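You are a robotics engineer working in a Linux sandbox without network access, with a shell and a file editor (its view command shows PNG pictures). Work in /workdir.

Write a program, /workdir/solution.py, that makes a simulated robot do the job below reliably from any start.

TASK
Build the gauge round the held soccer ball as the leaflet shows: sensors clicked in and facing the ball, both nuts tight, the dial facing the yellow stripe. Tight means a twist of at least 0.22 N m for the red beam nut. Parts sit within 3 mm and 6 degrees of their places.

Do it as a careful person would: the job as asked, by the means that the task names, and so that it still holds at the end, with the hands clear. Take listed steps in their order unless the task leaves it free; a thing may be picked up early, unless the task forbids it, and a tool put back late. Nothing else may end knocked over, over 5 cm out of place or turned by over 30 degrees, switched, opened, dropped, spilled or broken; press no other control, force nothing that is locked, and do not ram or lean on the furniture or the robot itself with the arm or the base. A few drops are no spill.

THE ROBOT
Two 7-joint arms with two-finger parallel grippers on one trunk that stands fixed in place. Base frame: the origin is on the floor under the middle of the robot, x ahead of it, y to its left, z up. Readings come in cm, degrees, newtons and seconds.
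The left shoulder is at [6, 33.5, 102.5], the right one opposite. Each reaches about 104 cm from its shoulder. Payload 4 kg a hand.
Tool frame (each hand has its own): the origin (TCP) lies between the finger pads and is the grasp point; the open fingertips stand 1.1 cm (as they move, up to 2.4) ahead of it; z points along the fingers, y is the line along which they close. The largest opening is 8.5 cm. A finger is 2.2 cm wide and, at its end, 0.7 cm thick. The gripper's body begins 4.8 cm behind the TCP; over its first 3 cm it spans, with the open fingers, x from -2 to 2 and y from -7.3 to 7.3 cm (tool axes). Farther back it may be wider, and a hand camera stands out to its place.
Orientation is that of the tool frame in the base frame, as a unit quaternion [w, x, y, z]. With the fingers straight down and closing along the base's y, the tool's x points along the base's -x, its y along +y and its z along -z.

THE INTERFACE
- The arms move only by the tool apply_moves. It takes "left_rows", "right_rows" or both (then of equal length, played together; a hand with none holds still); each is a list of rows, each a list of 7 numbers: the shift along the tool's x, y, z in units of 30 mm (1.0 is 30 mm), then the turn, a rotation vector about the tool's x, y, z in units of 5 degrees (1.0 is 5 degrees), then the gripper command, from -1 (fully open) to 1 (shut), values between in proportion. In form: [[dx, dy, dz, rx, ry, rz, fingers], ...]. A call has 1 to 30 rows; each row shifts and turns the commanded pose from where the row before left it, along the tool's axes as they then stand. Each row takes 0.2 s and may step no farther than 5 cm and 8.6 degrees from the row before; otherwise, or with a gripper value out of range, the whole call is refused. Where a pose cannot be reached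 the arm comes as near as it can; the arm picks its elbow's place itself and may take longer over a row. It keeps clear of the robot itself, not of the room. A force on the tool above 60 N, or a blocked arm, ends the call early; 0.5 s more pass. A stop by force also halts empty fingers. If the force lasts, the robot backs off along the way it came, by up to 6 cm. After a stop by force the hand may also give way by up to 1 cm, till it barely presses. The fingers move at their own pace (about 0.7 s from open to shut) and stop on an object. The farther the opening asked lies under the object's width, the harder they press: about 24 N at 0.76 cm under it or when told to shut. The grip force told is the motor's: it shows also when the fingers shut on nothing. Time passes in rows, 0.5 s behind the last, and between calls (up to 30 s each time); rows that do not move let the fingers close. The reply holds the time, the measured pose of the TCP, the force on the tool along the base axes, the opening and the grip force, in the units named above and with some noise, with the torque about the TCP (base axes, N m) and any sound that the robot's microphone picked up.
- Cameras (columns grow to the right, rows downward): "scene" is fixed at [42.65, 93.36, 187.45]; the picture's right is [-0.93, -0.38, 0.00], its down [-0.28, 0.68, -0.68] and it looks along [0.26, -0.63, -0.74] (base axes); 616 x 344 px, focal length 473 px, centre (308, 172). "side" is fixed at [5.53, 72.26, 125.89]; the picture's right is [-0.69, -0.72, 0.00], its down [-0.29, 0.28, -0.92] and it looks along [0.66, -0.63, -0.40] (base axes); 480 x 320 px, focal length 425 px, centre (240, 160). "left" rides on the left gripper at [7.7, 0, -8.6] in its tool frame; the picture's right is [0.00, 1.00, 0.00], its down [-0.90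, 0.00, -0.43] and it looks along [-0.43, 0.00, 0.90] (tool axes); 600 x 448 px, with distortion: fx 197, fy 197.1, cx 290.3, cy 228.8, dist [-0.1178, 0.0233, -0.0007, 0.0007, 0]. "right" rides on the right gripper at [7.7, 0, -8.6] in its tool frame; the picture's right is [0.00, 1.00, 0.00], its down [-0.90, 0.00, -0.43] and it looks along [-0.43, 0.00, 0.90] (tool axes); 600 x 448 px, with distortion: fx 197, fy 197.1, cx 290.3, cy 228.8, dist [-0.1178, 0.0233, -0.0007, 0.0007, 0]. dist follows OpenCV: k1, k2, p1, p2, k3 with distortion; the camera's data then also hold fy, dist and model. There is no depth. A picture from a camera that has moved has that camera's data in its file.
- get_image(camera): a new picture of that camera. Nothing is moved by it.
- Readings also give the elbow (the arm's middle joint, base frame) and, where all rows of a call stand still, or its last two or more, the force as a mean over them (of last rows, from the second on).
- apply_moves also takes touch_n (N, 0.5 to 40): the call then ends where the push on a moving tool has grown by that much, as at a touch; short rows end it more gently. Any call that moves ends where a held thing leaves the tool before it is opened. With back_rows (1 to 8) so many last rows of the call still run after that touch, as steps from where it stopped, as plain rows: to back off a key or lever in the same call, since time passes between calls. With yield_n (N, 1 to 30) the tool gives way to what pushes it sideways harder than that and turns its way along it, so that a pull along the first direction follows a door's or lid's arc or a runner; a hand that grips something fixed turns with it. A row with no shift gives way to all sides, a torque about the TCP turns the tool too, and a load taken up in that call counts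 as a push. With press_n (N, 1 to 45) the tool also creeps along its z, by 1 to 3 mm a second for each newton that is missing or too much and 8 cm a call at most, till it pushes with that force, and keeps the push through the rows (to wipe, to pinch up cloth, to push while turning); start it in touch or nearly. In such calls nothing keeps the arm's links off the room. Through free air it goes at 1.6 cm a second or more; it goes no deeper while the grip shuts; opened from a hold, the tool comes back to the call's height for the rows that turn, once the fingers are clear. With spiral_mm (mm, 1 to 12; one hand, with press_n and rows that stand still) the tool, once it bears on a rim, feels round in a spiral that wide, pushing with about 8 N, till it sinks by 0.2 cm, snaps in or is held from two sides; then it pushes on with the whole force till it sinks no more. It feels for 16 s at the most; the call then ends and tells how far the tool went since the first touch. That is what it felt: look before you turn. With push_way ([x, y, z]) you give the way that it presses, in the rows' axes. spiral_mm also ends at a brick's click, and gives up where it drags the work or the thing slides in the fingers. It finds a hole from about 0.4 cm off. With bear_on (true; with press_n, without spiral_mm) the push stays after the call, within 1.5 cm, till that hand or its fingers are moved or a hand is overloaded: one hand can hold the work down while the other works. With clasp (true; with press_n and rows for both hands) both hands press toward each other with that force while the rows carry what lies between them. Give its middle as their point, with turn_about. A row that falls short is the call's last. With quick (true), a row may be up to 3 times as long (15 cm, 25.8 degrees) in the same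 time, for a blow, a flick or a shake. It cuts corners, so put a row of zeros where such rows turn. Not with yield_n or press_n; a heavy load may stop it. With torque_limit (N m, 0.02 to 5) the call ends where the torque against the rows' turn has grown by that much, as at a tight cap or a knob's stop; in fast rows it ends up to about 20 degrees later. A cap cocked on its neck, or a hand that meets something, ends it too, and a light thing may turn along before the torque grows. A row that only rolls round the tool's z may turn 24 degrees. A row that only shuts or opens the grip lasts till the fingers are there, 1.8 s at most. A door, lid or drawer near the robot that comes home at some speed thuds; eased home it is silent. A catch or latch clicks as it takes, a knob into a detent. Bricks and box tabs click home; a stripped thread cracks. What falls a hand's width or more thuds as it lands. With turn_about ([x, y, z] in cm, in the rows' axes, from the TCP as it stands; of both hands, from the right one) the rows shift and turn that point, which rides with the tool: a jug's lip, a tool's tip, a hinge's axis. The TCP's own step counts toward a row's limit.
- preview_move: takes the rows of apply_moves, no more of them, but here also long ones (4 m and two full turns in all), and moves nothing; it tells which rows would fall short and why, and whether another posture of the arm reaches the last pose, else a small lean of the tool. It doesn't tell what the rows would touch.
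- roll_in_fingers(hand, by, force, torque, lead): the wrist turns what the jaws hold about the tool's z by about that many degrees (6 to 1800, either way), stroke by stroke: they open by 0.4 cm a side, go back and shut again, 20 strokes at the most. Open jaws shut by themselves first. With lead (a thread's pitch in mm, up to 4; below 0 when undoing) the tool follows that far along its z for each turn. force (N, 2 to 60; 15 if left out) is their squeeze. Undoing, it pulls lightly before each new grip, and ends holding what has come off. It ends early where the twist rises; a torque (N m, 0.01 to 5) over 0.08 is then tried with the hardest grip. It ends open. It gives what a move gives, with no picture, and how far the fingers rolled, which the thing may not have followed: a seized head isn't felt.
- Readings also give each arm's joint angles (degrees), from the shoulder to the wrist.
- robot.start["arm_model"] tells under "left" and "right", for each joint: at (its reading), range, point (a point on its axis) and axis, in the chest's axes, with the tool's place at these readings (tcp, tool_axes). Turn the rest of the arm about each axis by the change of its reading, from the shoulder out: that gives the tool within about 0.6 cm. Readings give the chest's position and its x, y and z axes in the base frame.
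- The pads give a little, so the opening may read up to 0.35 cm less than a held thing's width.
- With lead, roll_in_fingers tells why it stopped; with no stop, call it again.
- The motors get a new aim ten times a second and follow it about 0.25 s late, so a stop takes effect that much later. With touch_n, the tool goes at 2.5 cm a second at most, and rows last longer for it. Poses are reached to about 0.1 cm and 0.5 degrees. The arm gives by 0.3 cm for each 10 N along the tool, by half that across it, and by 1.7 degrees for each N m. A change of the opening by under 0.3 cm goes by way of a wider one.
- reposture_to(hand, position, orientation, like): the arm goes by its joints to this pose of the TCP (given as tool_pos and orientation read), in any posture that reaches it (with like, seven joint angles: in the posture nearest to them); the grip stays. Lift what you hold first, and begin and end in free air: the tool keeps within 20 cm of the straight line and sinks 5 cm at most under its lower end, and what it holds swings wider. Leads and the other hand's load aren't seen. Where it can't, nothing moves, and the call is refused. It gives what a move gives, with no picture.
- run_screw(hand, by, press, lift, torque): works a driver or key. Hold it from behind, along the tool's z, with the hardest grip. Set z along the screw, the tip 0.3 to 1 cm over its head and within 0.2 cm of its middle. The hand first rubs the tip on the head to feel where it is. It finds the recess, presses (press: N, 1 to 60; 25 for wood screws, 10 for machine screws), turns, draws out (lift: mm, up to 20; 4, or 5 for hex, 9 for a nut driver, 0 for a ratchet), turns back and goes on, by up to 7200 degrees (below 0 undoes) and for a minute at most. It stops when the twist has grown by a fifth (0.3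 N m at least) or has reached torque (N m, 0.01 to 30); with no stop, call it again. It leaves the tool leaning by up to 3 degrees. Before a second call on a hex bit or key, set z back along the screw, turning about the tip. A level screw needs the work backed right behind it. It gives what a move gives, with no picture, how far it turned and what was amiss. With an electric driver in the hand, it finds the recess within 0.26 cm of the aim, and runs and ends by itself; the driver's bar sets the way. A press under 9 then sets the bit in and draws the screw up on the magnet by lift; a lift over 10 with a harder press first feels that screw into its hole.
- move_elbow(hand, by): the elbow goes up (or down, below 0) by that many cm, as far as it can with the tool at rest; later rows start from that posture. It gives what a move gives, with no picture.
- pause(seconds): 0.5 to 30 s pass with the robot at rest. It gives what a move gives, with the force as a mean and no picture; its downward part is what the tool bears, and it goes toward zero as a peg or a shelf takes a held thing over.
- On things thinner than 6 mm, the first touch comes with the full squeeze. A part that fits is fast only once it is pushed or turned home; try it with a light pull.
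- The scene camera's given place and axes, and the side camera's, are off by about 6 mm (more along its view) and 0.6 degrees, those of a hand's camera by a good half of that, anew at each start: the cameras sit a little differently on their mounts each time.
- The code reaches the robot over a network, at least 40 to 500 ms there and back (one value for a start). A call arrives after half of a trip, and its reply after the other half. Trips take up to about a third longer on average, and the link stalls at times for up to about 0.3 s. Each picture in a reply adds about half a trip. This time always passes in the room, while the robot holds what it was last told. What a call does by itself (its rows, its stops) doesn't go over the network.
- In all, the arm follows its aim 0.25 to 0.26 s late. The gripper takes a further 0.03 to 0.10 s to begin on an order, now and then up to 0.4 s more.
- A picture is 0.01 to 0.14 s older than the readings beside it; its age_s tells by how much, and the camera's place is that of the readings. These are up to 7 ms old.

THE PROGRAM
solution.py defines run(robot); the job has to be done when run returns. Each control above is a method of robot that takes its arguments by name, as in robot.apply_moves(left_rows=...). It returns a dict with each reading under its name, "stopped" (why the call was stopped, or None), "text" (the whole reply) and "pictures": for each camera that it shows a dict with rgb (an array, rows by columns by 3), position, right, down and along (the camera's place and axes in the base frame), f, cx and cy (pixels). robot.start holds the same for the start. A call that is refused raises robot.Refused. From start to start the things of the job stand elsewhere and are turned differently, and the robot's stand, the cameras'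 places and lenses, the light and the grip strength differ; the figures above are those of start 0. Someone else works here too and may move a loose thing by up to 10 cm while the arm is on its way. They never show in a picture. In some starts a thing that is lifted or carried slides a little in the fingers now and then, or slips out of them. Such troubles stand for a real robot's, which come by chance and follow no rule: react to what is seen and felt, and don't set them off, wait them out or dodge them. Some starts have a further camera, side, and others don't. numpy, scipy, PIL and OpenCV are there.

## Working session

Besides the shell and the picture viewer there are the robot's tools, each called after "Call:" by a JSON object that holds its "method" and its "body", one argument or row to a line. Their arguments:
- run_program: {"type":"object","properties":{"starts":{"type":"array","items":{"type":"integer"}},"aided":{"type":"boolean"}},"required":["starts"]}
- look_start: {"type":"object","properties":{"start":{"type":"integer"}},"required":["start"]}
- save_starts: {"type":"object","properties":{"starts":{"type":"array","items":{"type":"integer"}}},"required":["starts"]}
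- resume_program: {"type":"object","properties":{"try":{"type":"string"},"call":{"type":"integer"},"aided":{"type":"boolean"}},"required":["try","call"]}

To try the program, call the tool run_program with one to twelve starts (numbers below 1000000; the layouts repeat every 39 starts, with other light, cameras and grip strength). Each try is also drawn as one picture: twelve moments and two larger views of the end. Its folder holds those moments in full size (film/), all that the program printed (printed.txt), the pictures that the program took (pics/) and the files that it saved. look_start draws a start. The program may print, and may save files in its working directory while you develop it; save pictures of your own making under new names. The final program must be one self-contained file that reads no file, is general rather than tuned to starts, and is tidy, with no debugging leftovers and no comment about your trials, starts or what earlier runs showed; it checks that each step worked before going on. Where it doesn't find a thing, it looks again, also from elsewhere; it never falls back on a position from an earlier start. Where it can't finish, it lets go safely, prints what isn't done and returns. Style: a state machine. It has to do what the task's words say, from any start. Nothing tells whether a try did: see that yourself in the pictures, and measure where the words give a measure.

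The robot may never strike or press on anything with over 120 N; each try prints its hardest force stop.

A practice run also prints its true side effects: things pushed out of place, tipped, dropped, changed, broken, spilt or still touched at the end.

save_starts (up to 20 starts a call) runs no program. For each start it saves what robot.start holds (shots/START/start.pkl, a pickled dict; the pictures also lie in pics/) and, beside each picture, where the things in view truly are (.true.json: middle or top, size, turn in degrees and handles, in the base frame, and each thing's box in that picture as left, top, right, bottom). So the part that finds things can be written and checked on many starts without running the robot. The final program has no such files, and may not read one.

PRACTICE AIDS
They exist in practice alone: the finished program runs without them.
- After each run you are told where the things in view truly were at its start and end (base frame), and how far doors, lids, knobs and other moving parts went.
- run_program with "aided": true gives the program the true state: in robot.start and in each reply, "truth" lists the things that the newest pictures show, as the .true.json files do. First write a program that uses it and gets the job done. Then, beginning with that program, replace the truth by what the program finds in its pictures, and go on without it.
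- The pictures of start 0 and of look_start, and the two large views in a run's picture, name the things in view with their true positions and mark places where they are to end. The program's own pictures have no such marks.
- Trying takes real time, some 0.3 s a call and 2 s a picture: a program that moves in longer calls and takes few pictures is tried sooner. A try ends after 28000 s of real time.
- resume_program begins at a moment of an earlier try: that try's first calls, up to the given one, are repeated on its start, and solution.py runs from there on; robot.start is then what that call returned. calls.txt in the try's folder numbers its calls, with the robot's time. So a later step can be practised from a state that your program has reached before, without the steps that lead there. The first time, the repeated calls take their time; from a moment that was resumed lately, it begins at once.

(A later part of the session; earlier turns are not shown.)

```bash
cd /workdir; cat src/a_geometry.py src/b_parts.py
```

```text
"""Builds the ball gauge round the held soccer ball, in the order of the leaflet.

Lengths are in cm, forces in N and angles in degrees unless a name says otherwise.
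A pose is a 4 x 4 matrix that takes a part's or a tool's own axes to the base frame.
"""
import functools
import heapq
import itertools
import math

import cv2
import numpy as np
from scipy.spatial.transform import Rotation

cv2.setNumThreads(1)
DICE = np.random.default_rng(1)

# --------------------------------------------------------------------------- poses

UP = np.array([0.0, 0.0, 1.0])


def shift(x=0.0, y=0.0, z=0.0):
    pose = np.eye(4)
    pose[:3, 3] = x, y, z
    return pose


def turn(x=0.0, y=0.0, z=0.0):
    """The pose that turns about the rotation vector (x, y, z)."""
    pose = np.eye(4)
    pose[:3, :3] = cv2.Rodrigues(np.radians([x, y, z], dtype=float))[0]
    return pose


def nudge(six):
    """The pose for three shifts and a rotation vector."""
    pose = turn(*six[3:])
    pose[:3, 3] = six[:3]
    return pose


def inverse(pose):
    back = np.eye(4)
    back[:3, :3] = pose[:3, :3].T
    back[:3, 3] = -pose[:3, :3].T @ pose[:3, 3]
    return back


def carry(pose, points):
    """Points under one pose, or under each of a stack of poses."""
    moved = points @ np.swapaxes(pose[..., :3, :3], -1, -2)
    return moved + (pose[:3, 3] if pose.ndim == 2 else pose[..., None, :3, 3])


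def rotation_vector(pose):
    return np.degrees(Rotation.from_matrix(pose[:3, :3]).as_rotvec())


def apart(a, b):
    """The distance and the angle between two poses."""
    step = inverse(a) @ b
    return np.linalg.norm(step[:3, 3]), np.linalg.norm(rotation_vector(step))


def between(a, b, share):
    pose = a @ turn(*rotation_vector(inverse(a) @ b) * share)
    pose[:3, 3] = a[:3, 3] + (b[:3, 3] - a[:3, 3]) * share
    return pose


def raised(pose, height):
    return shift(z=height) @ pose


def moved_to(pose, place):
    return shift(*(place - pose[:3, 3])) @ pose


def lean(pose):
    """How far a pose's z axis is from upright."""
    return math.degrees(math.acos(np.clip(pose[2, 2], -1, 1)))


def aim(yaw, pitch, camera_up=True):
    """Tool axes: fingers down, swung up by pitch toward the heading yaw, closing level."""
    return turn(z=yaw) @ turn(y=-pitch) @ turn(x=180) @ turn(z=0 if camera_up else 180)


def spins(step):
    return [turn(z=angle) for angle in range(0, 360, step)]


def ramp(value, low, high):
    return np.clip((value - low) / (high - low), 0, 1)


def unit(v):
    return v / np.maximum(np.linalg.norm(v, axis=-1, keepdims=True), 1e-9)


# --------------------------------------------------------------------------- shapes

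def rectangle(x0, x1, y0, y1):
    return np.array([[x0, y0], [x1, y0], [x1, y1], [x0, y1]], float)


def square(half, x=0.0, y=0.0):
    return rectangle(x - half, x + half, y - half, y + half)


def circle(radius, x=0.0, y=0.0, sides=28):
    angle = np.arange(sides) * 2 * math.pi / sides
    radius = radius * 1.5 / (0.5 + math.cos(math.pi / sides))
    return np.c_[x + radius * np.cos(angle), y + radius * np.sin(angle)]


class Shape:
    """A body made of prisms: edge samples for the cameras and boxes for keeping clear."""

    OUTLINE, CREASE, ROUND = 0, 1, 2

    def __init__(self, spacing=0.3):
        self.spacing = spacing
        self.points = self.tangents = self.normals_a = self.normals_b = np.zeros((0, 3))
        self.kinds = np.zeros(0, int)
        self.boxes = []
        self.telltales = np.zeros((0, 4))

    def edge(self, start, end, normal_a, normal_b, kind, frame):
        start, end = np.asarray(start, float), np.asarray(end, float)
        count = max(1, round(np.linalg.norm(end - start) / self.spacing))
        points = start + np.outer((np.arange(count) + 0.5) / count, end - start)
        self.points = np.r_[self.points, carry(frame, points)]
        for name, way in (("tangents", unit(end - start)), ("normals_a", normal_a), ("normals_b", normal_b)):
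            setattr(self, name, np.r_[getattr(self, name), np.tile(frame[:3, :3] @ way, (count, 1))])
        self.kinds = np.r_[self.kinds, np.full(count, kind)]

    def prism(self, corners, bottom, top, frame=np.eye(4)):
        following = np.roll(corners, -1, axis=0)
        along = unit(following - corners)
        normals = np.c_[along[:, 1], -along[:, 0], np.zeros(len(corners))]
        upright = self.ROUND if len(corners) > 8 else self.CREASE
        for i, (a, b) in enumerate(zip(corners, following)):
            self.edge([*a, top], [*b, top], normals[i], UP, self.CREASE, frame)
            self.edge([*a, bottom], [*b, bottom], normals[i], -UP, self.CREASE, frame)
            self.edge([*a, bottom], [*a, top], normals[i], normals[i - 1], upright, frame)
        return self.bulk(corners, bottom, top, frame)

    def bulk(self, corners, bottom, top, frame=np.eye(4)):
        """A box or cylinder that hides and blocks, with no edges to look for."""
        low, high = np.r_[corners.min(0), bottom], np.r_[corners.max(0), top]
        self.boxes.append((frame @ shift(*(low + high) / 2), (high - low) / 2, len(corners) > 8))
        return self

    def tell(self, inside, outside):
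        """Points that must show the body's colour and points that must not; they tell its ends."""
        self.telltales = np.r_[np.c_[inside, np.ones(len(inside))], np.c_[outside, -np.ones(len(outside))]]
        return self

    def drop(self, unwanted):
        for name in ("points", "tangents", "normals_a", "normals_b", "kinds"):
            setattr(self, name, getattr(self, name)[~unwanted])
        return self

    def balls(self):
        """The body as balls (x, y, z, radius)."""
        balls = []
        for frame, half, _ in self.boxes:
            counts = np.ceil(half / 0.8).astype(int)
            cells = itertools.product(*[(np.arange(n) * 2 + 1 - n) / n * h for n, h in zip(counts, half)])
            balls += [[*carry(frame, np.array(cell)), 1.15 * (half / counts).min()] for cell in cells]
        return np.array(balls)

    def outline(self, corners, height, facing=1, frame=np.eye(4)):
        """A hole's rim or a mark on a flat face."""
        for a, b in zip(corners, np.roll(corners, -1, axis=0)):
            self.edge([*a, height], [*b, height], facing * UP, facing * UP, self.OUTLINE, frame)
        return self


class Solids:
    """Boxes and cylinders in one frame."""

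    def __init__(self, boxes):
        self.middles = np.array([pose[:3, 3] for pose, _, _ in boxes]).reshape(-1, 3)
        self.axes = np.array([pose[:3, :3] for pose, _, _ in boxes]).reshape(-1, 3, 3)
        self.halves = np.array([half for _, half, _ in boxes]).reshape(-1, 3)
        self.rounds = np.array([is_round for _, _, is_round in boxes], bool)

    def local(self, points):
        return (points[None] - self.middles[:, None]) @ self.axes

    def distances(self, points):
        """For each solid and point, how far the point lies outside it."""
        out = np.abs(self.local(points))
        rim = np.hypot(out[self.rounds, :, 0], out[self.rounds, :, 1])
        out[self.rounds, :, 0], out[self.rounds, :, 1] = rim, 0
        out -= self.halves[:, None]
        inside = np.minimum(np.maximum(np.maximum(out[..., 0], out[..., 1]), out[..., 2]), 0)
        np.maximum(out, 0, out=out)
        return np.sqrt(np.einsum("ijk,ijk->ij", out, out)) + inside

    def hide(self, points, eye, grow):
        """Which points have one of the solids between them and the eye."""
        start = self.local(points)
        way = self.local(eye[None]) - start + 1e-9
        half = np.maximum(self.halves[:, None] + grow, 1e-3)
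        one, other = (-half - start) / way, (half - start) / way
        enter, leave = np.minimum(one, other).max(-1), np.maximum(one, other).min(-1)
        if self.rounds.any():
            p, d, radius = start[self.rounds, :, :2], way[self.rounds, :, :2], half[self.rounds, :, 0]
            a, b = (d * d).sum(-1), (p * d).sum(-1)
            root = np.sqrt(np.maximum(b * b - a * ((p * p).sum(-1) - radius ** 2), 0))
            enter[self.rounds] = np.maximum(enter[self.rounds], (-b - root) / a)
            leave[self.rounds] = np.minimum(leave[self.rounds], (-b + root) / a)
        return (np.maximum(enter, 0) < np.minimum(leave, 1)).any(0)


def placed(pose, boxes):
    return [(pose @ frame, half, is_round) for frame, half, is_round in boxes]


def bar(start, end, thickness, width):
    """A box between two points of the tool's y-z plane, width wide along the tool's x."""
    (y0, z0), (y1, z1) = start, end
    frame = shift(0, (y0 + y1) / 2, (z0 + z1) / 2) @ turn(x=math.degrees(math.atan2(y0 - y1, z1 - z0)))
    return frame, np.array([width, thickness, math.hypot(y1 - y0, z1 - z0)]) / 2, False


def box(x0, x1, y0, y1, z0, z1, is_round=False):
    low, high = np.array([x0, y0, z0], float), np.array([x1, y1, z1], float)
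    return shift(*(low + high) / 2), (high - low) / 2, is_round


# --------------------------------------------------------------------------- the gripper

WIDEST = 8.54
PAD_LENGTH = 3.75


def fingertip(opening):
    """How far the fingertips stand ahead of the TCP."""
    return -3.3 + math.sqrt(5.75 ** 2 - (opening / 2 - 0.57) ** 2)


def finger_joints(opening):
    """In the tool's y-z plane: the pad's hinge, the knuckle and the end of the driving link."""
    hinge = np.array([opening / 2 + 0.75, fingertip(opening) - 4.45])
    swing = math.radians(40) - math.asin((opening / 2 - 0.57) / 5.75)
    crank = np.array([3.06 + 3.4 * math.cos(swing - 0.2), -8.35 + 3.4 * math.sin(swing - 0.2)])
    return hinge, hinge + [1.8, -0.65], crank


def gripper_boxes(opening):
    """What of its own gripper a hand camera can have in its way, in tool axes."""
    half, tip = opening / 2, fingertip(opening)
    hinge, knuckle, crank = finger_joints(opening)
    finger = [box(-1.1, 1.1, half, half + 0.7, tip - PAD_LENGTH, tip),
              box(-0.7, 0.7, half + 0.7, half + 1.4, tip - PAD_LENGTH, tip - 0.7),
              box(-1.45, 1.45, half + 0.1, half + 3.1, tip - 5.4, tip - 3.8),
              bar((1.32, -7.75), hinge, 1.4, 3.9), bar(crank, knuckle, 1.4, 3.5)]
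    return finger + placed(turn(z=180), finger) + [box(-1.9, 1.9, -3.2, 3.2, -10, -5.1)]


@functools.lru_cache(64)
def gripper_balls(opening):
    """The gripper, its camera and the wrist as balls (x, y, z, radius) in tool axes."""
    half, tip = opening / 2, fingertip(opening)
    hinge, knuckle, crank = finger_joints(opening)
    balls = [(x, half + 0.35, tip - s, 0.35) for x in (-0.8, 0, 0.8) for s in (0.3, 1.2, 2.2, 3.3)]
    balls += [(x, half + 0.9, tip - s, 0.45) for x in (-0.25, 0.25) for s in (1.1, 2.0, 3.0)]
    balls += [(x, *at, 0.62) for x in (-0.85, 0, 0.85) for at in (hinge, (hinge + knuckle) / 2, knuckle)]
    for share in (0.25, 0.5, 0.75, 1.0):
        balls += [(x, *(knuckle + (crank - knuckle) * share), 0.7) for x in (-1.2, 0, 1.2)]
    for share in (0.25, 0.5, 0.75):
        balls += [(x, *(hinge + (np.array([1.32, -7.75]) - hinge) * share), 0.65) for x in (-1.35, 1.35)]
    balls += [(x, -y, z, r) for x, y, z, r in balls]
    balls += [(0, y, z, 2.0) for y, z in ((-1.2, -7.0), (1.2, -7.0), (-2.4, -8.8), (2.4, -8.8))]
    balls += [(x, y, -11.6, 1.8) for x, y in circle(2.3, sides=8)]
    balls += [(0, 0, -z, 4.4) for z in (14.5, 17, 19.5, 22)] + [(0, 0, -z, 5.4) for z in (25, 28)]
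    balls += [(-4.7, y, z, 1.8) for y in (-0.8, 0.8) for z in (-9.3, -11.4)]
    balls += [(8.2, 0, -10.1, 2.4), (6.2, 0, -11.2, 1.2), (4.6, 0, -12.0, 1.2)]
    balls += [(x, y, -15.5, 2.1) for x in (5.0, 7.2) for y in (-4.3, -2.1, 0, 2.1, 4.3)]
    return np.array(balls)


def pad_edges():
    """The edges of the wide-open pads that a hand camera sees, in tool axes."""
    shape, side, rubber, back = Shape(0.25), 0.965, 0.29, 0.825
    for sign in (1, -1):
        for ends in ([(-0.65, 0, 0), (0.65, 0, 0)], [(-side, 0, -0.4), (-side, 0, -3)], [(side, 0.1, 0), (side, 0.75, 0)],
                     [(side, back, -0.2), (side, back, -3.2)], [(side, rubber, -0.3), (side, rubber, -3.2)]):
            shape.edge(*(np.array(ends) + [0, 4.215, 0.86]) * [1, sign, 1], UP, UP, Shape.OUTLINE, np.eye(4))
    return shape


# --------------------------------------------------------------------------- the gauge's parts
# Each part's own z points up when it is built in; its origin is where it bears on its seat.

POST_REACH = 17.5       # from the ball's middle to either post
PLATE_THICKNESS = 1.2
SOCKET_HEIGHT = 5.0
POST_LENGTH = 28.0
STUD_LENGTH = 2.6
SPACER_HEIGHT = 6.0
CARRIER_HEIGHT = 2.6
SENSOR_REACH = 4.3      # from a post's axis to its sensor's peg
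SENSOR_HEIGHT = 3.2
PEG_LENGTH = 1.0
BEAM_THICKNESS = 1.6
NUT_HEIGHT = 1.8
FLANGE_HEIGHT = 1.0
BUSH_SHANK = 1.4
DIAL_STEM = 3.6         # from the dial's shoulder down to the plunger's tip
DIAL_MIDDLE = 4.3       # from the shoulder up to the middle of the face
BALL_RADIUS = 11.0
BALL_HEIGHT = 14.9      # its middle over the plate
BLOCK_HEIGHT = 4.2      # the wooden block that the sensors and the dial come in
SENSOR_HOLES = (-6.0, -0.5)
DIAL_HOLE = 6.1


def base_shape():
    """Origin on the plate's top under the ball, y along it, the stripe on the side of -x."""
    shape = Shape(0.5).prism(rectangle(-6, 6, -22, 22), -PLATE_THICKNESS, 0)
    shape.outline(rectangle(-5.8, -5.2, -20, 20), 0)
    shape.drop((shape.points[:, 0] < -5.7) & (shape.points[:, 2] == 0))
    shape.spacing = 0.25
    for y in (-POST_REACH, POST_REACH):
        shape.prism(square(2.27, 0, y), 0, SOCKET_HEIGHT)
    return shape.bulk(circle(4.5), 0, 3).bulk(circle(10), 3, 8)


def block_shape():
    return Shape().bulk(rectangle(-9.5, 9.5, -3, 3), -BLOCK_HEIGHT, 0)


def post_shape():
    shape = Shape(0.4).prism(square(1.48), 0, POST_LENGTH)
    shape.tell([(0, 0, z) for z in (0.6, 1.4, POST_LENGTH - 0.8, POST_LENGTH + 1.4, POST_LENGTH + 2.1)],
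               [(0, 0, -1.6), (0, 0, -2.2)] + [(x, y, POST_LENGTH + 2) for x, y in square(1.1)])
    shape.spacing = 0.2
    return shape.prism(circle(0.4, sides=12), POST_LENGTH, POST_LENGTH + STUD_LENGTH)


def spacer_shape():
    shape = Shape().prism(square(1.97), 0, SPACER_HEIGHT)
    return shape.outline(square(1.56), SPACER_HEIGHT).outline(square(1.56), 0, -1)


def carrier_shape():
    shape = Shape().prism(square(2.18), 0, CARRIER_HEIGHT).prism(rectangle(2.1, 5.78, -1.4, 1.4), 0, CARRIER_HEIGHT)
    shape.outline(square(1.56), CARRIER_HEIGHT).outline(square(1.56), 0, -1)
    return shape.outline(rectangle(SENSOR_REACH - 0.65, SENSOR_REACH + 0.65, -0.45, 0.45), CARRIER_HEIGHT)


def sensor_shape():
    """The window and the arrow's point are on the side of +x."""
    shape = Shape(0.15).prism(rectangle(-1.13, 1.15, -0.83, 0.83), 0, SENSOR_HEIGHT)
    shape.outline(np.array([[-0.42, -0.63], [1.15, 0], [-0.42, 0.63]]), SENSOR_HEIGHT + 0.05)
    return shape.bulk(rectangle(-0.6, 0.6, -0.4, 0.4), -PEG_LENGTH, 0)


def beam_shape():
    shape = Shape(0.4).prism(rectangle(-19.48, 19.48, -1.47, 1.47), 0, BEAM_THICKNESS)
    for x, radius in ((-POST_REACH, 0.58), (0, 0.88), (POST_REACH, 0.58)):
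        shape.outline(circle(radius, x, sides=16), BEAM_THICKNESS)
    return shape.tell([(x, y, 0.8) for x in (-18.8, 18.8) for y in (-0.9, 0.9)],
                      [(x, y, 0.8) for x in (-20.8, 20.8) for y in (-0.9, 0.9)])


def nut_shape():
    shape = Shape().prism(circle(1.67), 0, NUT_HEIGHT)
    return shape.outline(circle(0.43, sides=12), NUT_HEIGHT).outline(circle(0.43, sides=12), 0, -1)


def bush_shape():
    shape = Shape().prism(circle(1.27), 0, FLANGE_HEIGHT).prism(circle(0.75), -BUSH_SHANK, 0)
    return shape.outline(circle(0.47, sides=12), FLANGE_HEIGHT)


def dial_shape():
    """The face is on the side of -x."""
    case = shift(z=DIAL_MIDDLE) @ turn(y=-90)
    shape = Shape().prism(circle(2.75, sides=48), -0.98, 0.98, case)
    shape.drop(np.isclose(shape.points[:, 0], -0.98)).outline(circle(2.53, sides=48), 1.03, frame=case)
    shape.bulk(circle(0.6), 0, 1.5).bulk(circle(0.4), -DIAL_STEM, 0)
    return shape.prism(circle(0.32, sides=12), DIAL_MIDDLE + 2.8, DIAL_MIDDLE + 3.8)


PADS, BASE, BLOCK = pad_edges(), base_shape(), block_shape()
```

```bash
cd /workdir; cat src/c_vision.py
```

```text
# --------------------------------------------------------------------------- pictures

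GRID = 3    # masks are worked out for every third pixel


def camera_pose(picture):
    pose = np.eye(4)
    axes = np.array([picture["right"], picture["down"], picture["along"]], float).T
    pose[:3, :3] = Rotation.from_matrix(axes).as_matrix()
    pose[:3, 3] = picture["position"]
    return pose


def read_pixels(image, pixels):
    """The image's values at pixel places of any array shape (rows, columns, 2)."""
    pixels = pixels.astype(np.float32)
    return cv2.remap(image, pixels[..., 0], pixels[..., 1], cv2.INTER_LINEAR, borderMode=cv2.BORDER_REPLICATE)


class View:
    """A hand camera's picture, with the tool's pose and opening when it was taken."""

    def __init__(self, picture, lens, opening):
        self.lens, self.opening = lens, opening
        self.tool = camera_pose(picture) @ inverse(lens.given)
        self.smooth = cv2.GaussianBlur(np.asarray(picture["rgb"], np.float32), (0, 0), 0.6)
        self.gripper = Solids(gripper_boxes(opening))
        self.maps = {}

    @property
    def camera(self):
        return self.tool @ self.lens.mount

    def project(self, points):
        """Pixels of points in the base frame, and which of them fall in the picture."""
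        return self.lens.project(carry(inverse(self.camera), points))

    def in_plain_sight(self, points, blockers=None, ball=None):
        """Which points are in the picture and behind neither gripper, blockers nor ball."""
        eye = self.camera[:3, 3]
        seen = self.project(points)[1]
        seen &= ~self.gripper.hide(carry(inverse(self.tool), points), self.lens.mount[:3, 3], 0.12)
        if blockers is not None:
            seen &= ~blockers.hide(points, eye, 0.0)
        if ball is not None:
            way = eye - points
            share = np.clip(((ball - points) * way).sum(1) / (way * way).sum(1), 0, 1)
            seen &= np.linalg.norm(points + way * share[:, None] - ball, axis=1) > BALL_RADIUS + 0.2
        return seen

    def on_level(self, pixels, height):
        """Where the rays through pixels come down to a height."""
        rays = self.lens.rays(pixels) @ self.camera[:3, :3].T
        eye = self.camera[:3, 3]
        return eye + rays * ((height - eye[2]) / np.minimum(rays[:, 2], -1e-3))[:, None]

    def open_pixels(self, boxes=(), ball=None):
        """1 where a pixel shows neither the gripper nor one of the boxes nor the ball."""
        rays, eye = self.lens.grid, self.lens.mount[:3, 3]
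        hidden = self.gripper.hide(eye + 200 * rays @ self.lens.mount[:3, :3].T, eye, 0.15)
        rays, eye = rays @ self.camera[:3, :3].T, self.camera[:3, 3]
        for solid in boxes:
            way = solid[0][:3, 3] - eye
            near = rays @ way > math.sqrt(max(way @ way - solid[1] @ solid[1], 0))
            hidden[near] |= Solids([solid]).hide(eye + 200 * rays[near], eye, 0.0)
        if ball is not None:
            hidden |= rays @ (ball - eye) > math.sqrt(max((ball - eye) @ (ball - eye) - BALL_RADIUS ** 2, 0))
        hidden = hidden.reshape(-1, len(range(1, self.lens.size[0], GRID))).astype(np.uint8)
        hidden = cv2.dilate(cv2.resize(hidden, None, fx=GRID, fy=GRID, interpolation=cv2.INTER_NEAREST), np.ones((3, 3)))
        shown = np.zeros(self.smooth.shape[:2], np.float32)
        height, width = np.minimum(shown.shape, hidden.shape) - 3
        shown[3:height, 3:width] = 1 - hidden[3:height, 3:width]
        return shown

    def tints(self):
        """Per pixel: log brightness, redness and yellowness."""
        logs = np.log(cv2.GaussianBlur(self.smooth, (0, 0), 0.67) + 6)
        return np.dstack([logs.mean(2), logs[..., 0] - logs[..., 1], logs[..., 1] - logs[..., 2]])

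    def likeness(self, colour):
        """Per pixel, from 0 to 1, how well it matches a colour, judged against the bench's wood."""
        if colour not in self.maps:
            light, red, yellow = np.moveaxis(self.tints() - self.lens.wood, 2, 0)
            self.maps[colour] = COLOURS[colour](light, red, yellow).astype(np.float32)
        return self.maps[colour]


COLOURS = {
    "blue": lambda light, red, yellow: ramp(-red - yellow, 0.75, 1.15),
    "orange": lambda light, red, yellow: ramp(red, 0.15, 0.33) * ramp(yellow - 0.3 * red, -0.2, -0.02),
    "red": lambda light, red, yellow: ramp(red, 0.12, 0.3) * ramp(0.3 * red - yellow, 0.15, 0.35),
    "yellow": lambda light, red, yellow: ramp(yellow - red, 0.12, 0.32) * ramp(-red, -0.3, -0.15),
    "grey": lambda light, red, yellow: ramp(-red - yellow, 0.2, 0.45) * ramp(red + yellow, -1.2, -0.9),
    "black": lambda light, red, yellow: ramp(-light, 0.5, 1.0),
    "black and white": lambda light, red, yellow: np.maximum(ramp(-light, 0.5, 1.0), ramp(-red - yellow, 0.25, 0.45)),
}


class Lens:
    """A hand camera: its optics, its place on the gripper and the colour that it gives wood."""

    def __init__(self, picture, tool):
        self.given = inverse(tool) @ camera_pose(picture)
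        self.mount = self.given
        self.focal = np.array([picture["f"], picture.get("fy", picture["f"])], float)
        self.centre = np.array([picture["cx"], picture["cy"]], float)
        self.distortion = np.array(picture.get("dist", np.zeros(5)), float)
        self.size = np.array(np.shape(picture["rgb"])[1::-1])
        self.wood = None
        columns, rows = np.meshgrid(*(np.arange(1, size, GRID) for size in self.size))
        self.grid = self.rays(np.c_[columns.ravel(), rows.ravel()])

    def rays(self, pixels):
        matrix = np.array([[self.focal[0], 0, self.centre[0]], [0, self.focal[1], self.centre[1]], [0, 0, 1]])
        flat = cv2.undistortPointsIter(pixels[:, None].astype(float), matrix, self.distortion, None, None,
                                       (cv2.TERM_CRITERIA_COUNT, 25, 0))[:, 0]
        return unit(np.c_[flat, np.ones(len(flat))])

    def project(self, points):
        k1, k2, p1, p2, k3 = self.distortion
        depth = np.maximum(points[..., 2], 0.1)
        x, y = points[..., 0] / depth, points[..., 1] / depth
        r2 = np.minimum(x * x + y * y, 9)
        gain = 1 + r2 * (k1 + r2 * (k2 + r2 * k3))
        pixels = np.stack([x * gain + 2 * p1 * x * y + p2 * (r2 + 2 * x * x),
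                           y * gain + 2 * p2 * x * y + p1 * (r2 + 2 * y * y)], -1) * self.focal + self.centre
        u, v = pixels[..., 0], pixels[..., 1]
        return pixels, (depth > 1) & (u > 5) & (v > 5) & (u < self.size[0] - 6) & (v < self.size[1] - 6)


# --------------------------------------------------------------------------- fitting edges

def visible_edges(shape, eye):
    """Which edge samples show from the eye, given in the shape's own axes."""
    toward = unit(eye - shape.points)
    a, b = (shape.normals_a * toward).sum(1), (shape.normals_b * toward).sum(1)
    silhouette = a * b < 0
    crease = (shape.kinds != Shape.ROUND) & (np.minimum(a, b) > 0.2)
    shown = np.flatnonzero(silhouette | crease)
    own = Solids(shape.boxes)
    touching = (own.distances(shape.points[shown]) < 0.03).sum(0)
    return shown[~own.hide(shape.points[shown], eye, -0.04) & ((touching < 2) | silhouette[shown])]


def nearest_edges(image, pixels, normals, reach):
    """Along each normal, the offset to the most telling edge within reach, and its contrast."""
    offsets = np.arange(-reach - 1.5, reach + 1.6, 0.5)
    line = pixels[:, None] + offsets[None, :, None] * normals[:, None]
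    side = (normals[:, ::-1] * [-1.2, 1.2])[:, None]
    profile = sum(read_pixels(image, line + k * side) for k in (-1, 0, 1)) / 3
    slope = np.linalg.norm(profile[:, 4:] - profile[:, :-4], axis=2)
    left, middle, right = slope[:, :-2], slope[:, 1:-1], slope[:, 2:]
    places = offsets[3:-3]
    merit = np.sqrt(middle) * ((middle >= left) & (middle > right)) * np.exp(-0.5 * (places / (0.8 * reach)) ** 2)
    best = merit.argmax(1)
    rows = np.arange(len(best))
    left, middle, right = left[rows, best], middle[rows, best], right[rows, best]
    fine = 0.25 * (left - right) / np.minimum(left - 2 * middle + right, -1e-6)
    return places[best] + np.clip(fine, -0.25, 0.25), middle * (merit[rows, best] > 0)


class Sighting:
    """One shape in one view. place(values) gives the shape's pose, mount(values) the camera's."""

    def __init__(self, view, shape, place, blockers=None, ball=None, mount=None):
        self.view, self.shape, self.place = view, shape, place
        self.blockers, self.ball = blockers, ball
        self.mount = mount or (lambda values: view.lens.mount)

    def pixels(self, values, points):
        to_camera = inverse(self.view.tool @ self.mount(values)) @ self.place(values)
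        return self.view.lens.project(carry(to_camera, points))[0]

    def pick(self, values):
        pose = self.place(values)
        shown = visible_edges(self.shape, carry(inverse(pose), self.view.camera[:3, 3]))
        return shown[self.view.in_plain_sight(carry(pose, self.shape.points[shown]), self.blockers, self.ball)]

    def measure(self, values, reach):
        shown = self.pick(values)
        self.points = self.shape.points[shown]
        self.found = self.normals = np.zeros((0, 2))
        self.weights = np.zeros(0)
        if len(shown):
            pixels = self.pixels(values, self.points)
            along = unit(self.pixels(values, self.points + 0.05 * self.shape.tangents[shown]) - pixels)
            self.normals = along[:, ::-1] * [-1, 1]
            offsets, contrast = nearest_edges(self.view.smooth, pixels, self.normals, reach)
            self.found = pixels + offsets[:, None] * self.normals
            self.weights = ramp(contrast, 4, 22)

    def misses(self, values):
        return ((self.pixels(values, self.points) - self.found) * self.normals).sum(1)


class PadSighting(Sighting):
    """The camera's own open fingers in one view."""

    def __init__(self, view, mount):
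        super().__init__(view, PADS, lambda values: view.tool, mount=mount)

    def pick(self, values):
        return np.arange(len(PADS.points))


class Fit:
    """Moves values until the sightings' edges lie on the pictures' edges.

    spread tells how far each value may be from zero. Afterwards, support is the share of edge
    samples that lie on an edge, count their number and doubt each value's standard error.
    """

    def __init__(self, sightings, spread, values=None, reaches=(4, 3, 2, 2)):
        spread = np.asarray(spread, float)
        values = np.zeros(len(spread)) if values is None else np.array(values, float)

        def misses(at):
            return np.concatenate([sighting.misses(at) for sighting in sightings])

        for reach in reaches:
            for sighting in sightings:
                sighting.measure(values, reach)
            contrast = np.concatenate([sighting.weights for sighting in sightings])
            miss = misses(values)
            slopes = np.array([(misses(values + step) - miss) / 0.01 for step in np.eye(len(values)) * 0.01]).T
            step = np.zeros(len(values))
            for scale in (0.5, 0.35, 0.25, 0.25):
                weights = contrast / (1 + ((miss + slopes @ step) / (scale * reach)) ** 2) ** 2
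                normal = slopes.T @ (slopes * weights[:, None]) + np.diag(spread ** -2)
                step = -np.linalg.solve(normal, slopes.T @ (weights * miss) + values / spread ** 2)
            values = values + step
        good = (np.abs(miss + slopes @ step) < 1.0) & (contrast > 0.15)
        self.values, self.count = values, int(good.sum())
        self.support = self.count / max(len(good), 1)
        self.doubt = np.sqrt(np.diag(np.linalg.inv(normal)))
```

```bash
cd /workdir; cat src/d_motion.py
```

```text
# --------------------------------------------------------------------------- keeping clear

BENCH_TOP = 74.0
BENCH_FRONT, BENCH_BACK, BENCH_RIGHT, BENCH_LEFT = 51.0, 96.0, -70.0, 50.0
FURNITURE = [
    box(BENCH_FRONT, 130, BENCH_RIGHT, 150, 0, BENCH_TOP),
    box(-50, 130, BENCH_RIGHT - 30, BENCH_RIGHT, 0, 250),                   # the wall
    box(BENCH_FRONT, 130, BENCH_LEFT + 3, 150, 0, BENCH_TOP + 6),           # the next table and its things
    (shift(105.5, 25, 86) @ turn(y=30), np.array([1.5, 22, 16]), False),    # the leaflet
    box(-20, 16, -45, 45, 0, 92),                                           # the robot's trunk
]
ROOMY = 3.0     # gaps are told up to this size


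class Room:
    """Everything that a moving arm has to keep clear of: boxes, cylinders and balls."""

    def __init__(self, boxes, balls):
        self.solids = [Solids([solid]) for solid in boxes]
        self.bounds = np.array([(pose[:3, 3], np.abs(pose[:3, :3]) @ half) for pose, half, _ in boxes])
        self.balls = np.reshape(balls, (-1, 4))

    def gaps(self, middles, radii):
        """For each set of balls, given as (sets, balls, 3), the smallest gap to anything."""
        points = middles.reshape(-1, 3)
        sizes = np.broadcast_to(radii, middles.shape[:2]).ravel()
        gaps = np.full(len(points), ROOMY)
        if not len(points):
            return gaps
        columns, span = np.ascontiguousarray(points.T), sizes + ROOMY
        low, high = (columns - span).min(1), (columns + span).max(1)

        def near(middle, half):
            if (middle + half < low).any() or (middle - half > high).any():
                return ()
            close = np.flatnonzero(np.abs(columns[1] - middle[1]) < half[1] + span)
            for axis in (2, 0):
                close = close[np.abs(columns[axis, close] - middle[axis]) < half[axis] + span[close]]
            return close

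        for solid, (middle, half) in zip(self.solids, self.bounds):
            close = near(middle, half)
            if len(close):
                gaps[close] = np.minimum(gaps[close], solid.distances(points[close])[0] - sizes[close])
        for ball in self.balls:
            close = near(ball[:3], np.full(3, ball[3]))
            if len(close):
                distances = np.linalg.norm(points[close] - ball[:3], axis=1)
                gaps[close] = np.minimum(gaps[close], distances - ball[3] - sizes[close])
        return gaps.reshape(middles.shape[:2]).min(1)

    def tool_gaps(self, tools, balls):
        return self.gaps(carry(tools, balls[:, :3]), balls[:, 3])


# --------------------------------------------------------------------------- an arm's joints

LINK_RADIUS = 7.0
LEAST_PLAY = np.array([3, 3, 3, 10, 3, 3, 3])      # what a path leaves each joint before its stop
SWIVELS = np.radians([0, -15, 15, -30, 30, -45, 45, -62, 62, -80, 80])


def cross_matrix(axis):
    return np.cross(np.eye(3), axis)


def zyz_angles(rotations, sign):
    return np.stack([np.arctan2(sign * rotations[..., 1, 2], sign * rotations[..., 0, 2]),
                     sign * np.arccos(np.clip(rotations[..., 2, 2], -1, 1)),
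                     np.arctan2(sign * rotations[..., 2, 1], -sign * rotations[..., 2, 0])], -1)


class Chain:
    """One arm's kinematics. Postures are rows of seven joint angles."""

    def __init__(self, start, hand):
        model = start["arm_model"][hand]
        chest, tool = shift(*start["chest position"]), shift(*model["tcp"])
        chest[:3, :3], tool[:3, :3] = np.transpose(start["chest axes"]), np.transpose(model["tool_axes"])
        self.given, self.limits = np.array(model["at"]), np.array(model["range"])
        self.points = carry(chest, np.array(model["point"]))
        self.axes = unit(np.array(model["axis"]) @ chest[:3, :3].T)
        self.crosses = [cross_matrix(axis) for axis in self.axes]
        self.tool = chest @ tool
        tool, points, axes = (value[0] for value in self.forward(np.zeros((1, 7))))
        self.shoulder = np.r_[points[0, :2], points[1, 2]]
        self.upper, self.fore, self.hand = np.diff([points[1, 2], points[3, 2], points[5, 2], tool[2, 3]])
        self.signs, self.upright_tool = np.sign(axes[:, 1] + axes[:, 2]), np.round(tool[:3, :3])

    def forward(self, postures):
        """The tool's pose, and a point on each joint's axis and its direction."""
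        angles = np.radians(postures - self.given)[..., None, None]
        pose = np.tile(np.eye(4), (len(postures), 1, 1))
        step, points, axes = pose.copy(), [], []
        for i, (point, axis, cross) in enumerate(zip(self.points, self.axes, self.crosses)):
            points.append(pose[:, :3, :3] @ point + pose[:, :3, 3])
            axes.append(pose[:, :3, :3] @ axis)
            step[:, :3, :3] = np.eye(3) + np.sin(angles[:, i]) * cross + (1 - np.cos(angles[:, i])) * (cross @ cross)
            step[:, :3, 3] = point - step[:, :3, :3] @ point
            pose = pose @ step
        return pose @ self.tool, np.stack(points, 1), np.stack(axes, 1)

    def links(self, points):
        """Middles of balls along the upper arm and the forearm."""
        shoulder, elbow, wrist = points[:, 1:2], points[:, 3:4], points[:, 5:6]
        return np.concatenate([shoulder + (elbow - shoulder) * np.linspace(0.5, 1, 4)[:, None],
                               elbow + (wrist - elbow) * np.linspace(0.2, 1, 5)[:, None]], 1)

    def play(self, postures):
        """How far each joint is from its nearer stop."""
        return np.minimum(postures - self.limits[:, 0], self.limits[:, 1] - postures)

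    def strain(self, postures, least_play=LEAST_PLAY):
        """How awkward postures are: near a joint's stop, or with the elbow or the wrist straight."""
        play = self.play(postures)
        strain = (ramp(play, 25, 0) ** 2).sum(-1) + ramp(postures[..., 3], 40, 10) ** 2
        strain += 0.3 * ramp(np.abs(postures[..., 5]), 25, 0)
        return np.where((play > least_play).all(-1), strain, np.inf)

    def rough_postures(self, tools):
        """For each tool pose, postures with the elbow swung to several sides, and their strain."""
        line = tools[:, :3, 3] - self.hand * tools[:, :3, 2] - self.shoulder
        length = np.linalg.norm(line, axis=1)[:, None, None]
        way = unit(line)[:, None]
        bend = np.arccos(np.clip((length ** 2 - self.upper ** 2 - self.fore ** 2) / (2 * self.upper * self.fore), -1, 1))
        lift = np.arctan2(self.fore * np.sin(bend), self.upper + self.fore * np.cos(bend))
        up = unit(UP - way[..., 2:] * way)
        out = np.cos(SWIVELS)[:, None] * up + np.sin(SWIVELS)[:, None] * np.cross(up, way)
        hinge = np.cross(out, way)

        def link_axes(angle):
            along = np.cos(angle) * way + np.sin(angle) * out
            return np.stack([np.cross(hinge, along), hinge, along], -1)

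        upper = link_axes(lift)
        wrist = np.swapaxes(link_axes(lift - bend), -1, -2) @ (tools[:, None, :3, :3] @ self.upright_tool.T)
        arm = np.concatenate([zyz_angles(upper, 1), np.broadcast_to(bend, hinge[..., :1].shape)], -1)
        postures = np.concatenate([np.concatenate([arm, zyz_angles(wrist, sign)], -1) for sign in (1, -1)], 1)
        postures = np.degrees(postures * self.signs)
        elbows = self.shoulder + self.upper * upper[..., 2]
        swung = 0.5 * SWIVELS ** 2 + 2 * ramp(elbows[..., 1], BENCH_RIGHT + 20, BENCH_RIGHT + 8)
        return postures, self.strain(postures) + np.tile(swung, 2)

    def follow(self, postures, tool, rounds=3):
        """The postures after the least change that brings the tool to a pose, and whether it does."""
        for count in range(rounds + 1):
            now, points, axes = self.forward(postures)
            twist = np.cross(now[:, :3, :3], tool[..., :3, :3], axis=-2).sum(-1) / 2
            miss = np.c_[tool[..., :3, 3] - now[:, :3, 3], 30 * twist]
            if count == rounds:
                return postures, np.abs(miss).max(1) < 0.15
            slopes = np.concatenate([np.cross(axes, now[:, None, :3, 3] - points), 30 * axes], 2)
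            pull = np.linalg.solve(np.swapaxes(slopes, 1, 2) @ slopes + 0.5 * np.eye(6), miss[..., None])
            postures = postures + np.clip(np.degrees(slopes @ pull)[..., 0], -20, 20)

    def trace(self, postures, tools, room=None):
        """Follows a row of tool poses: the postures at each, and the worst strain on the way."""
        trail, worst = [], np.zeros(len(postures))
        least_play = np.minimum(self.play(postures) - 1, LEAST_PLAY)
        for tool in tools:
            postures, reached = self.follow(postures, tool, 3 if trail else 5)
            worst = np.maximum(worst, np.where(reached, self.strain(postures, least_play), np.inf))
            trail.append(postures)
            if not np.isfinite(worst).any():
                return np.array(trail), worst
        if room is not None:
            links = self.links(self.forward(np.concatenate(trail))[1])
            gaps = room.gaps(links, LINK_RADIUS).reshape(len(trail), -1).min(0)
            to_wall = links[:, 3, 1].reshape(len(trail), -1).min(0) - BENCH_RIGHT      # the elbow may swing farther
            worst += np.where((gaps > 0) & (to_wall > 10), 0.5 * ramp(gaps, ROOMY, 0) + 2 * ramp(to_wall, 20, 10), np.inf)
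        return np.array(trail), worst


def along(tools, spacing=3.0):
    """The poses of a path with corners at the given poses, filled in at even steps."""
    filled = [tools[0]]
    for a, b in zip(tools, tools[1:]):
        distance, angle = apart(a, b)
        count = max(1, math.ceil(max(distance, angle / 4) / spacing))
        filled += [between(a, b, (i + 1) / count) for i in range(count)]
    return np.array(filled)


def drop_risk(places):
    """How bad it would be to lose a load at these places: high up, off the bench or out of reach."""
    x, height = places[..., 0], np.maximum(places[..., 2] - BENCH_TOP - 5, 0)
    spread = 4 + 0.35 * height
    return height / 6 + 8 * ramp(x - spread, BENCH_FRONT, BENCH_FRONT - 8) + 8 * ramp(x + spread, BENCH_BACK, BENCH_BACK + 8)


def fewer(balls, slack=0.9):
    """The largest balls, without those that stand out little from them."""
    kept = balls[:0]
    for ball in balls[np.argsort(-balls[:, 3])]:
        if (np.linalg.norm(kept[:, :3] - ball[:3], axis=1) + ball[3] > kept[:, 3] + slack + 0.8).all():
            kept = np.r_[kept, [ball]]
    return kept


class Way:
    """Paths of a tool between two poses, straight from corner to corner.

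    A corner is a place and how far the turn has got, counted as 1 cm for each TURN_RATE degrees.
    """

    TURN_RATE = 3.0

    def __init__(self, chain, room, balls, start, goal, loaded=False, long_turn=False):
        self.chain, self.room, self.balls, self.loaded = chain, room, balls, loaded
        self.poses = np.array([start, goal])
        spin = rotation_vector(inverse(start) @ goal)
        self.axis, angle = unit(spin), np.linalg.norm(spin) - 360 * long_turn
        self.ends = np.array([[*start[:3, 3], 0], [*goal[:3, 3], angle / self.TURN_RATE]])

    def sample(self, corners, count):
        """For each set of corners: points at even steps, their tool poses and the path's length."""
        ends = np.broadcast_to(self.ends, (len(corners), 2, 4))
        corners = np.concatenate([ends[:, :1], corners, ends[:, 1:]], 1)
        legs = np.diff(corners, axis=1)
        lengths = np.linalg.norm(legs, axis=2) + 1e-6
        marks = lengths.sum(1)[:, None] * np.linspace(0, 1, count)
        done = np.clip((marks[:, :, None] - (lengths.cumsum(1) - lengths)[:, None]) / lengths[:, None], 0, 1)
        points = corners[:, :1] + done @ legs
        turns = Rotation.from_rotvec(np.outer(points[..., 3], self.axis * self.TURN_RATE), degrees=True)
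        tools = np.tile(np.eye(4), (len(turns), 1, 1))
        tools[:, :3, :3], tools[:, :3, 3] = self.poses[0, :3, :3] @ turns.as_matrix(), points.reshape(-1, 4)[:, :3]
        return points, tools, lengths.sum(1)

    def shortfall(self, points, tools, balls, wanted):
        """The gaps on the way, and how far they fall under what is wanted; less is, near the ends."""
        gaps = self.room.tool_gaps(tools, balls).reshape(points.shape[:2])
        away = np.linalg.norm(points[:, :, None] - self.ends, axis=3)
        least = (np.minimum(gaps[0, [0, -1]], wanted) - 0.15 + away * wanted / 14).min(2)
        return gaps, np.maximum(np.minimum(least, wanted) - gaps, 0)

    def costs(self, corners, balls):
        points, tools, lengths = self.sample(corners, 30)
        short = self.shortfall(points, tools, balls, ROOMY)[1]
        reach = np.linalg.norm(tools[:, :3, 3] - self.chain.hand * tools[:, :3, 2] - self.chain.shoulder, axis=1)
        longest = max(self.chain.upper + self.chain.fore - 4, reach[0], reach[29])
        short += (np.maximum(reach - longest, 0) + np.maximum(38 - reach, 0)).reshape(short.shape) / 2
        risk = drop_risk(points) if self.loaded else 0
        return lengths * (1 + risk + 12 * short).mean(1) + 40 * short.max(1) ** 2 * (1 + 2 * self.loaded)

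    def best_corners(self, rounds=12, count=90):
        """Corners improved by trial, from coarse to fine; the best come first."""
        balls = fewer(self.balls)
        corners = np.linspace(*self.ends, 5)[None, 1:4]
        if not self.loaded and self.costs(corners, balls)[0] < 1.05 * np.linalg.norm(self.ends[1] - self.ends[0]) + 1:
            return corners
        shares = np.sort(DICE.random((3 * count, 3, 4)) ** DICE.choice([0.3, 1, 3], (3 * count, 1, 4)), 1)
        chances = self.ends[0] + shares * (self.ends[1] - self.ends[0])
        chances += (DICE.normal([-7, 0, 5, 0], [9, 5, 9, 0], (3 * count, 1, 4)) * DICE.random((3 * count, 3, 1)) ** 0.3)
        corners = np.concatenate([corners, chances])
        for size in np.geomspace(9, 1.5, rounds):
            best = corners[np.argsort(self.costs(corners, balls))[:10]]
            steps = DICE.normal(0, size, (count, 3, 4)) * (DICE.random((count, 3, 4)) < 0.3)
            corners = np.concatenate([best, best[DICE.integers(10, size=count)] + steps])
        return best

    def rows(self):
        """The tool's poses row by row, slower where things are near; None if no way is clear."""
        for corners in self.best_corners()[:4, None]:
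            length = self.sample(corners, 2)[2][0]
            points, tools, _ = self.sample(corners, 3 + int(length / 0.5))
            gaps, short = self.shortfall(points, tools, self.balls, 1.0)
            if not short.any():
                steps = np.abs(np.diff(points[0], axis=0))
                steps = np.maximum(np.linalg.norm(steps[:, :3], axis=1), steps[:, 3] * self.TURN_RATE / 1.6)
                clock = np.cumsum(steps / np.clip(0.8 + gaps[0, 1:], 1, 2.6 if self.loaded else 3.8))
                return tools[1:][np.diff(np.floor(clock), append=np.inf) > 0]
        return None


def ways(chain, room, balls, start, goal, postures, onward=(), loaded=False):
    """Clear paths that an arm can follow from some of its postures, and then through onward.

    Gives each path's rows and the strain for each posture. The turn may go either way round.
    """
    for long_turn in (False, True)[:1 + (apart(start, goal)[1] > 70)]:
        way = Way(chain, room, balls, start, goal, loaded, long_turn)
        straight = way.sample(way.ends[None, :1], 3 + int(np.linalg.norm(way.ends[1] - way.ends[0]) / 3))[1]
        if np.isfinite(chain.trace(postures, [*straight, *onward])[1]).any() or not long_turn:
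            rows = way.rows()
            if rows is not None:
                yield rows, chain.trace(postures, [*rows, *onward], room)[1]
```

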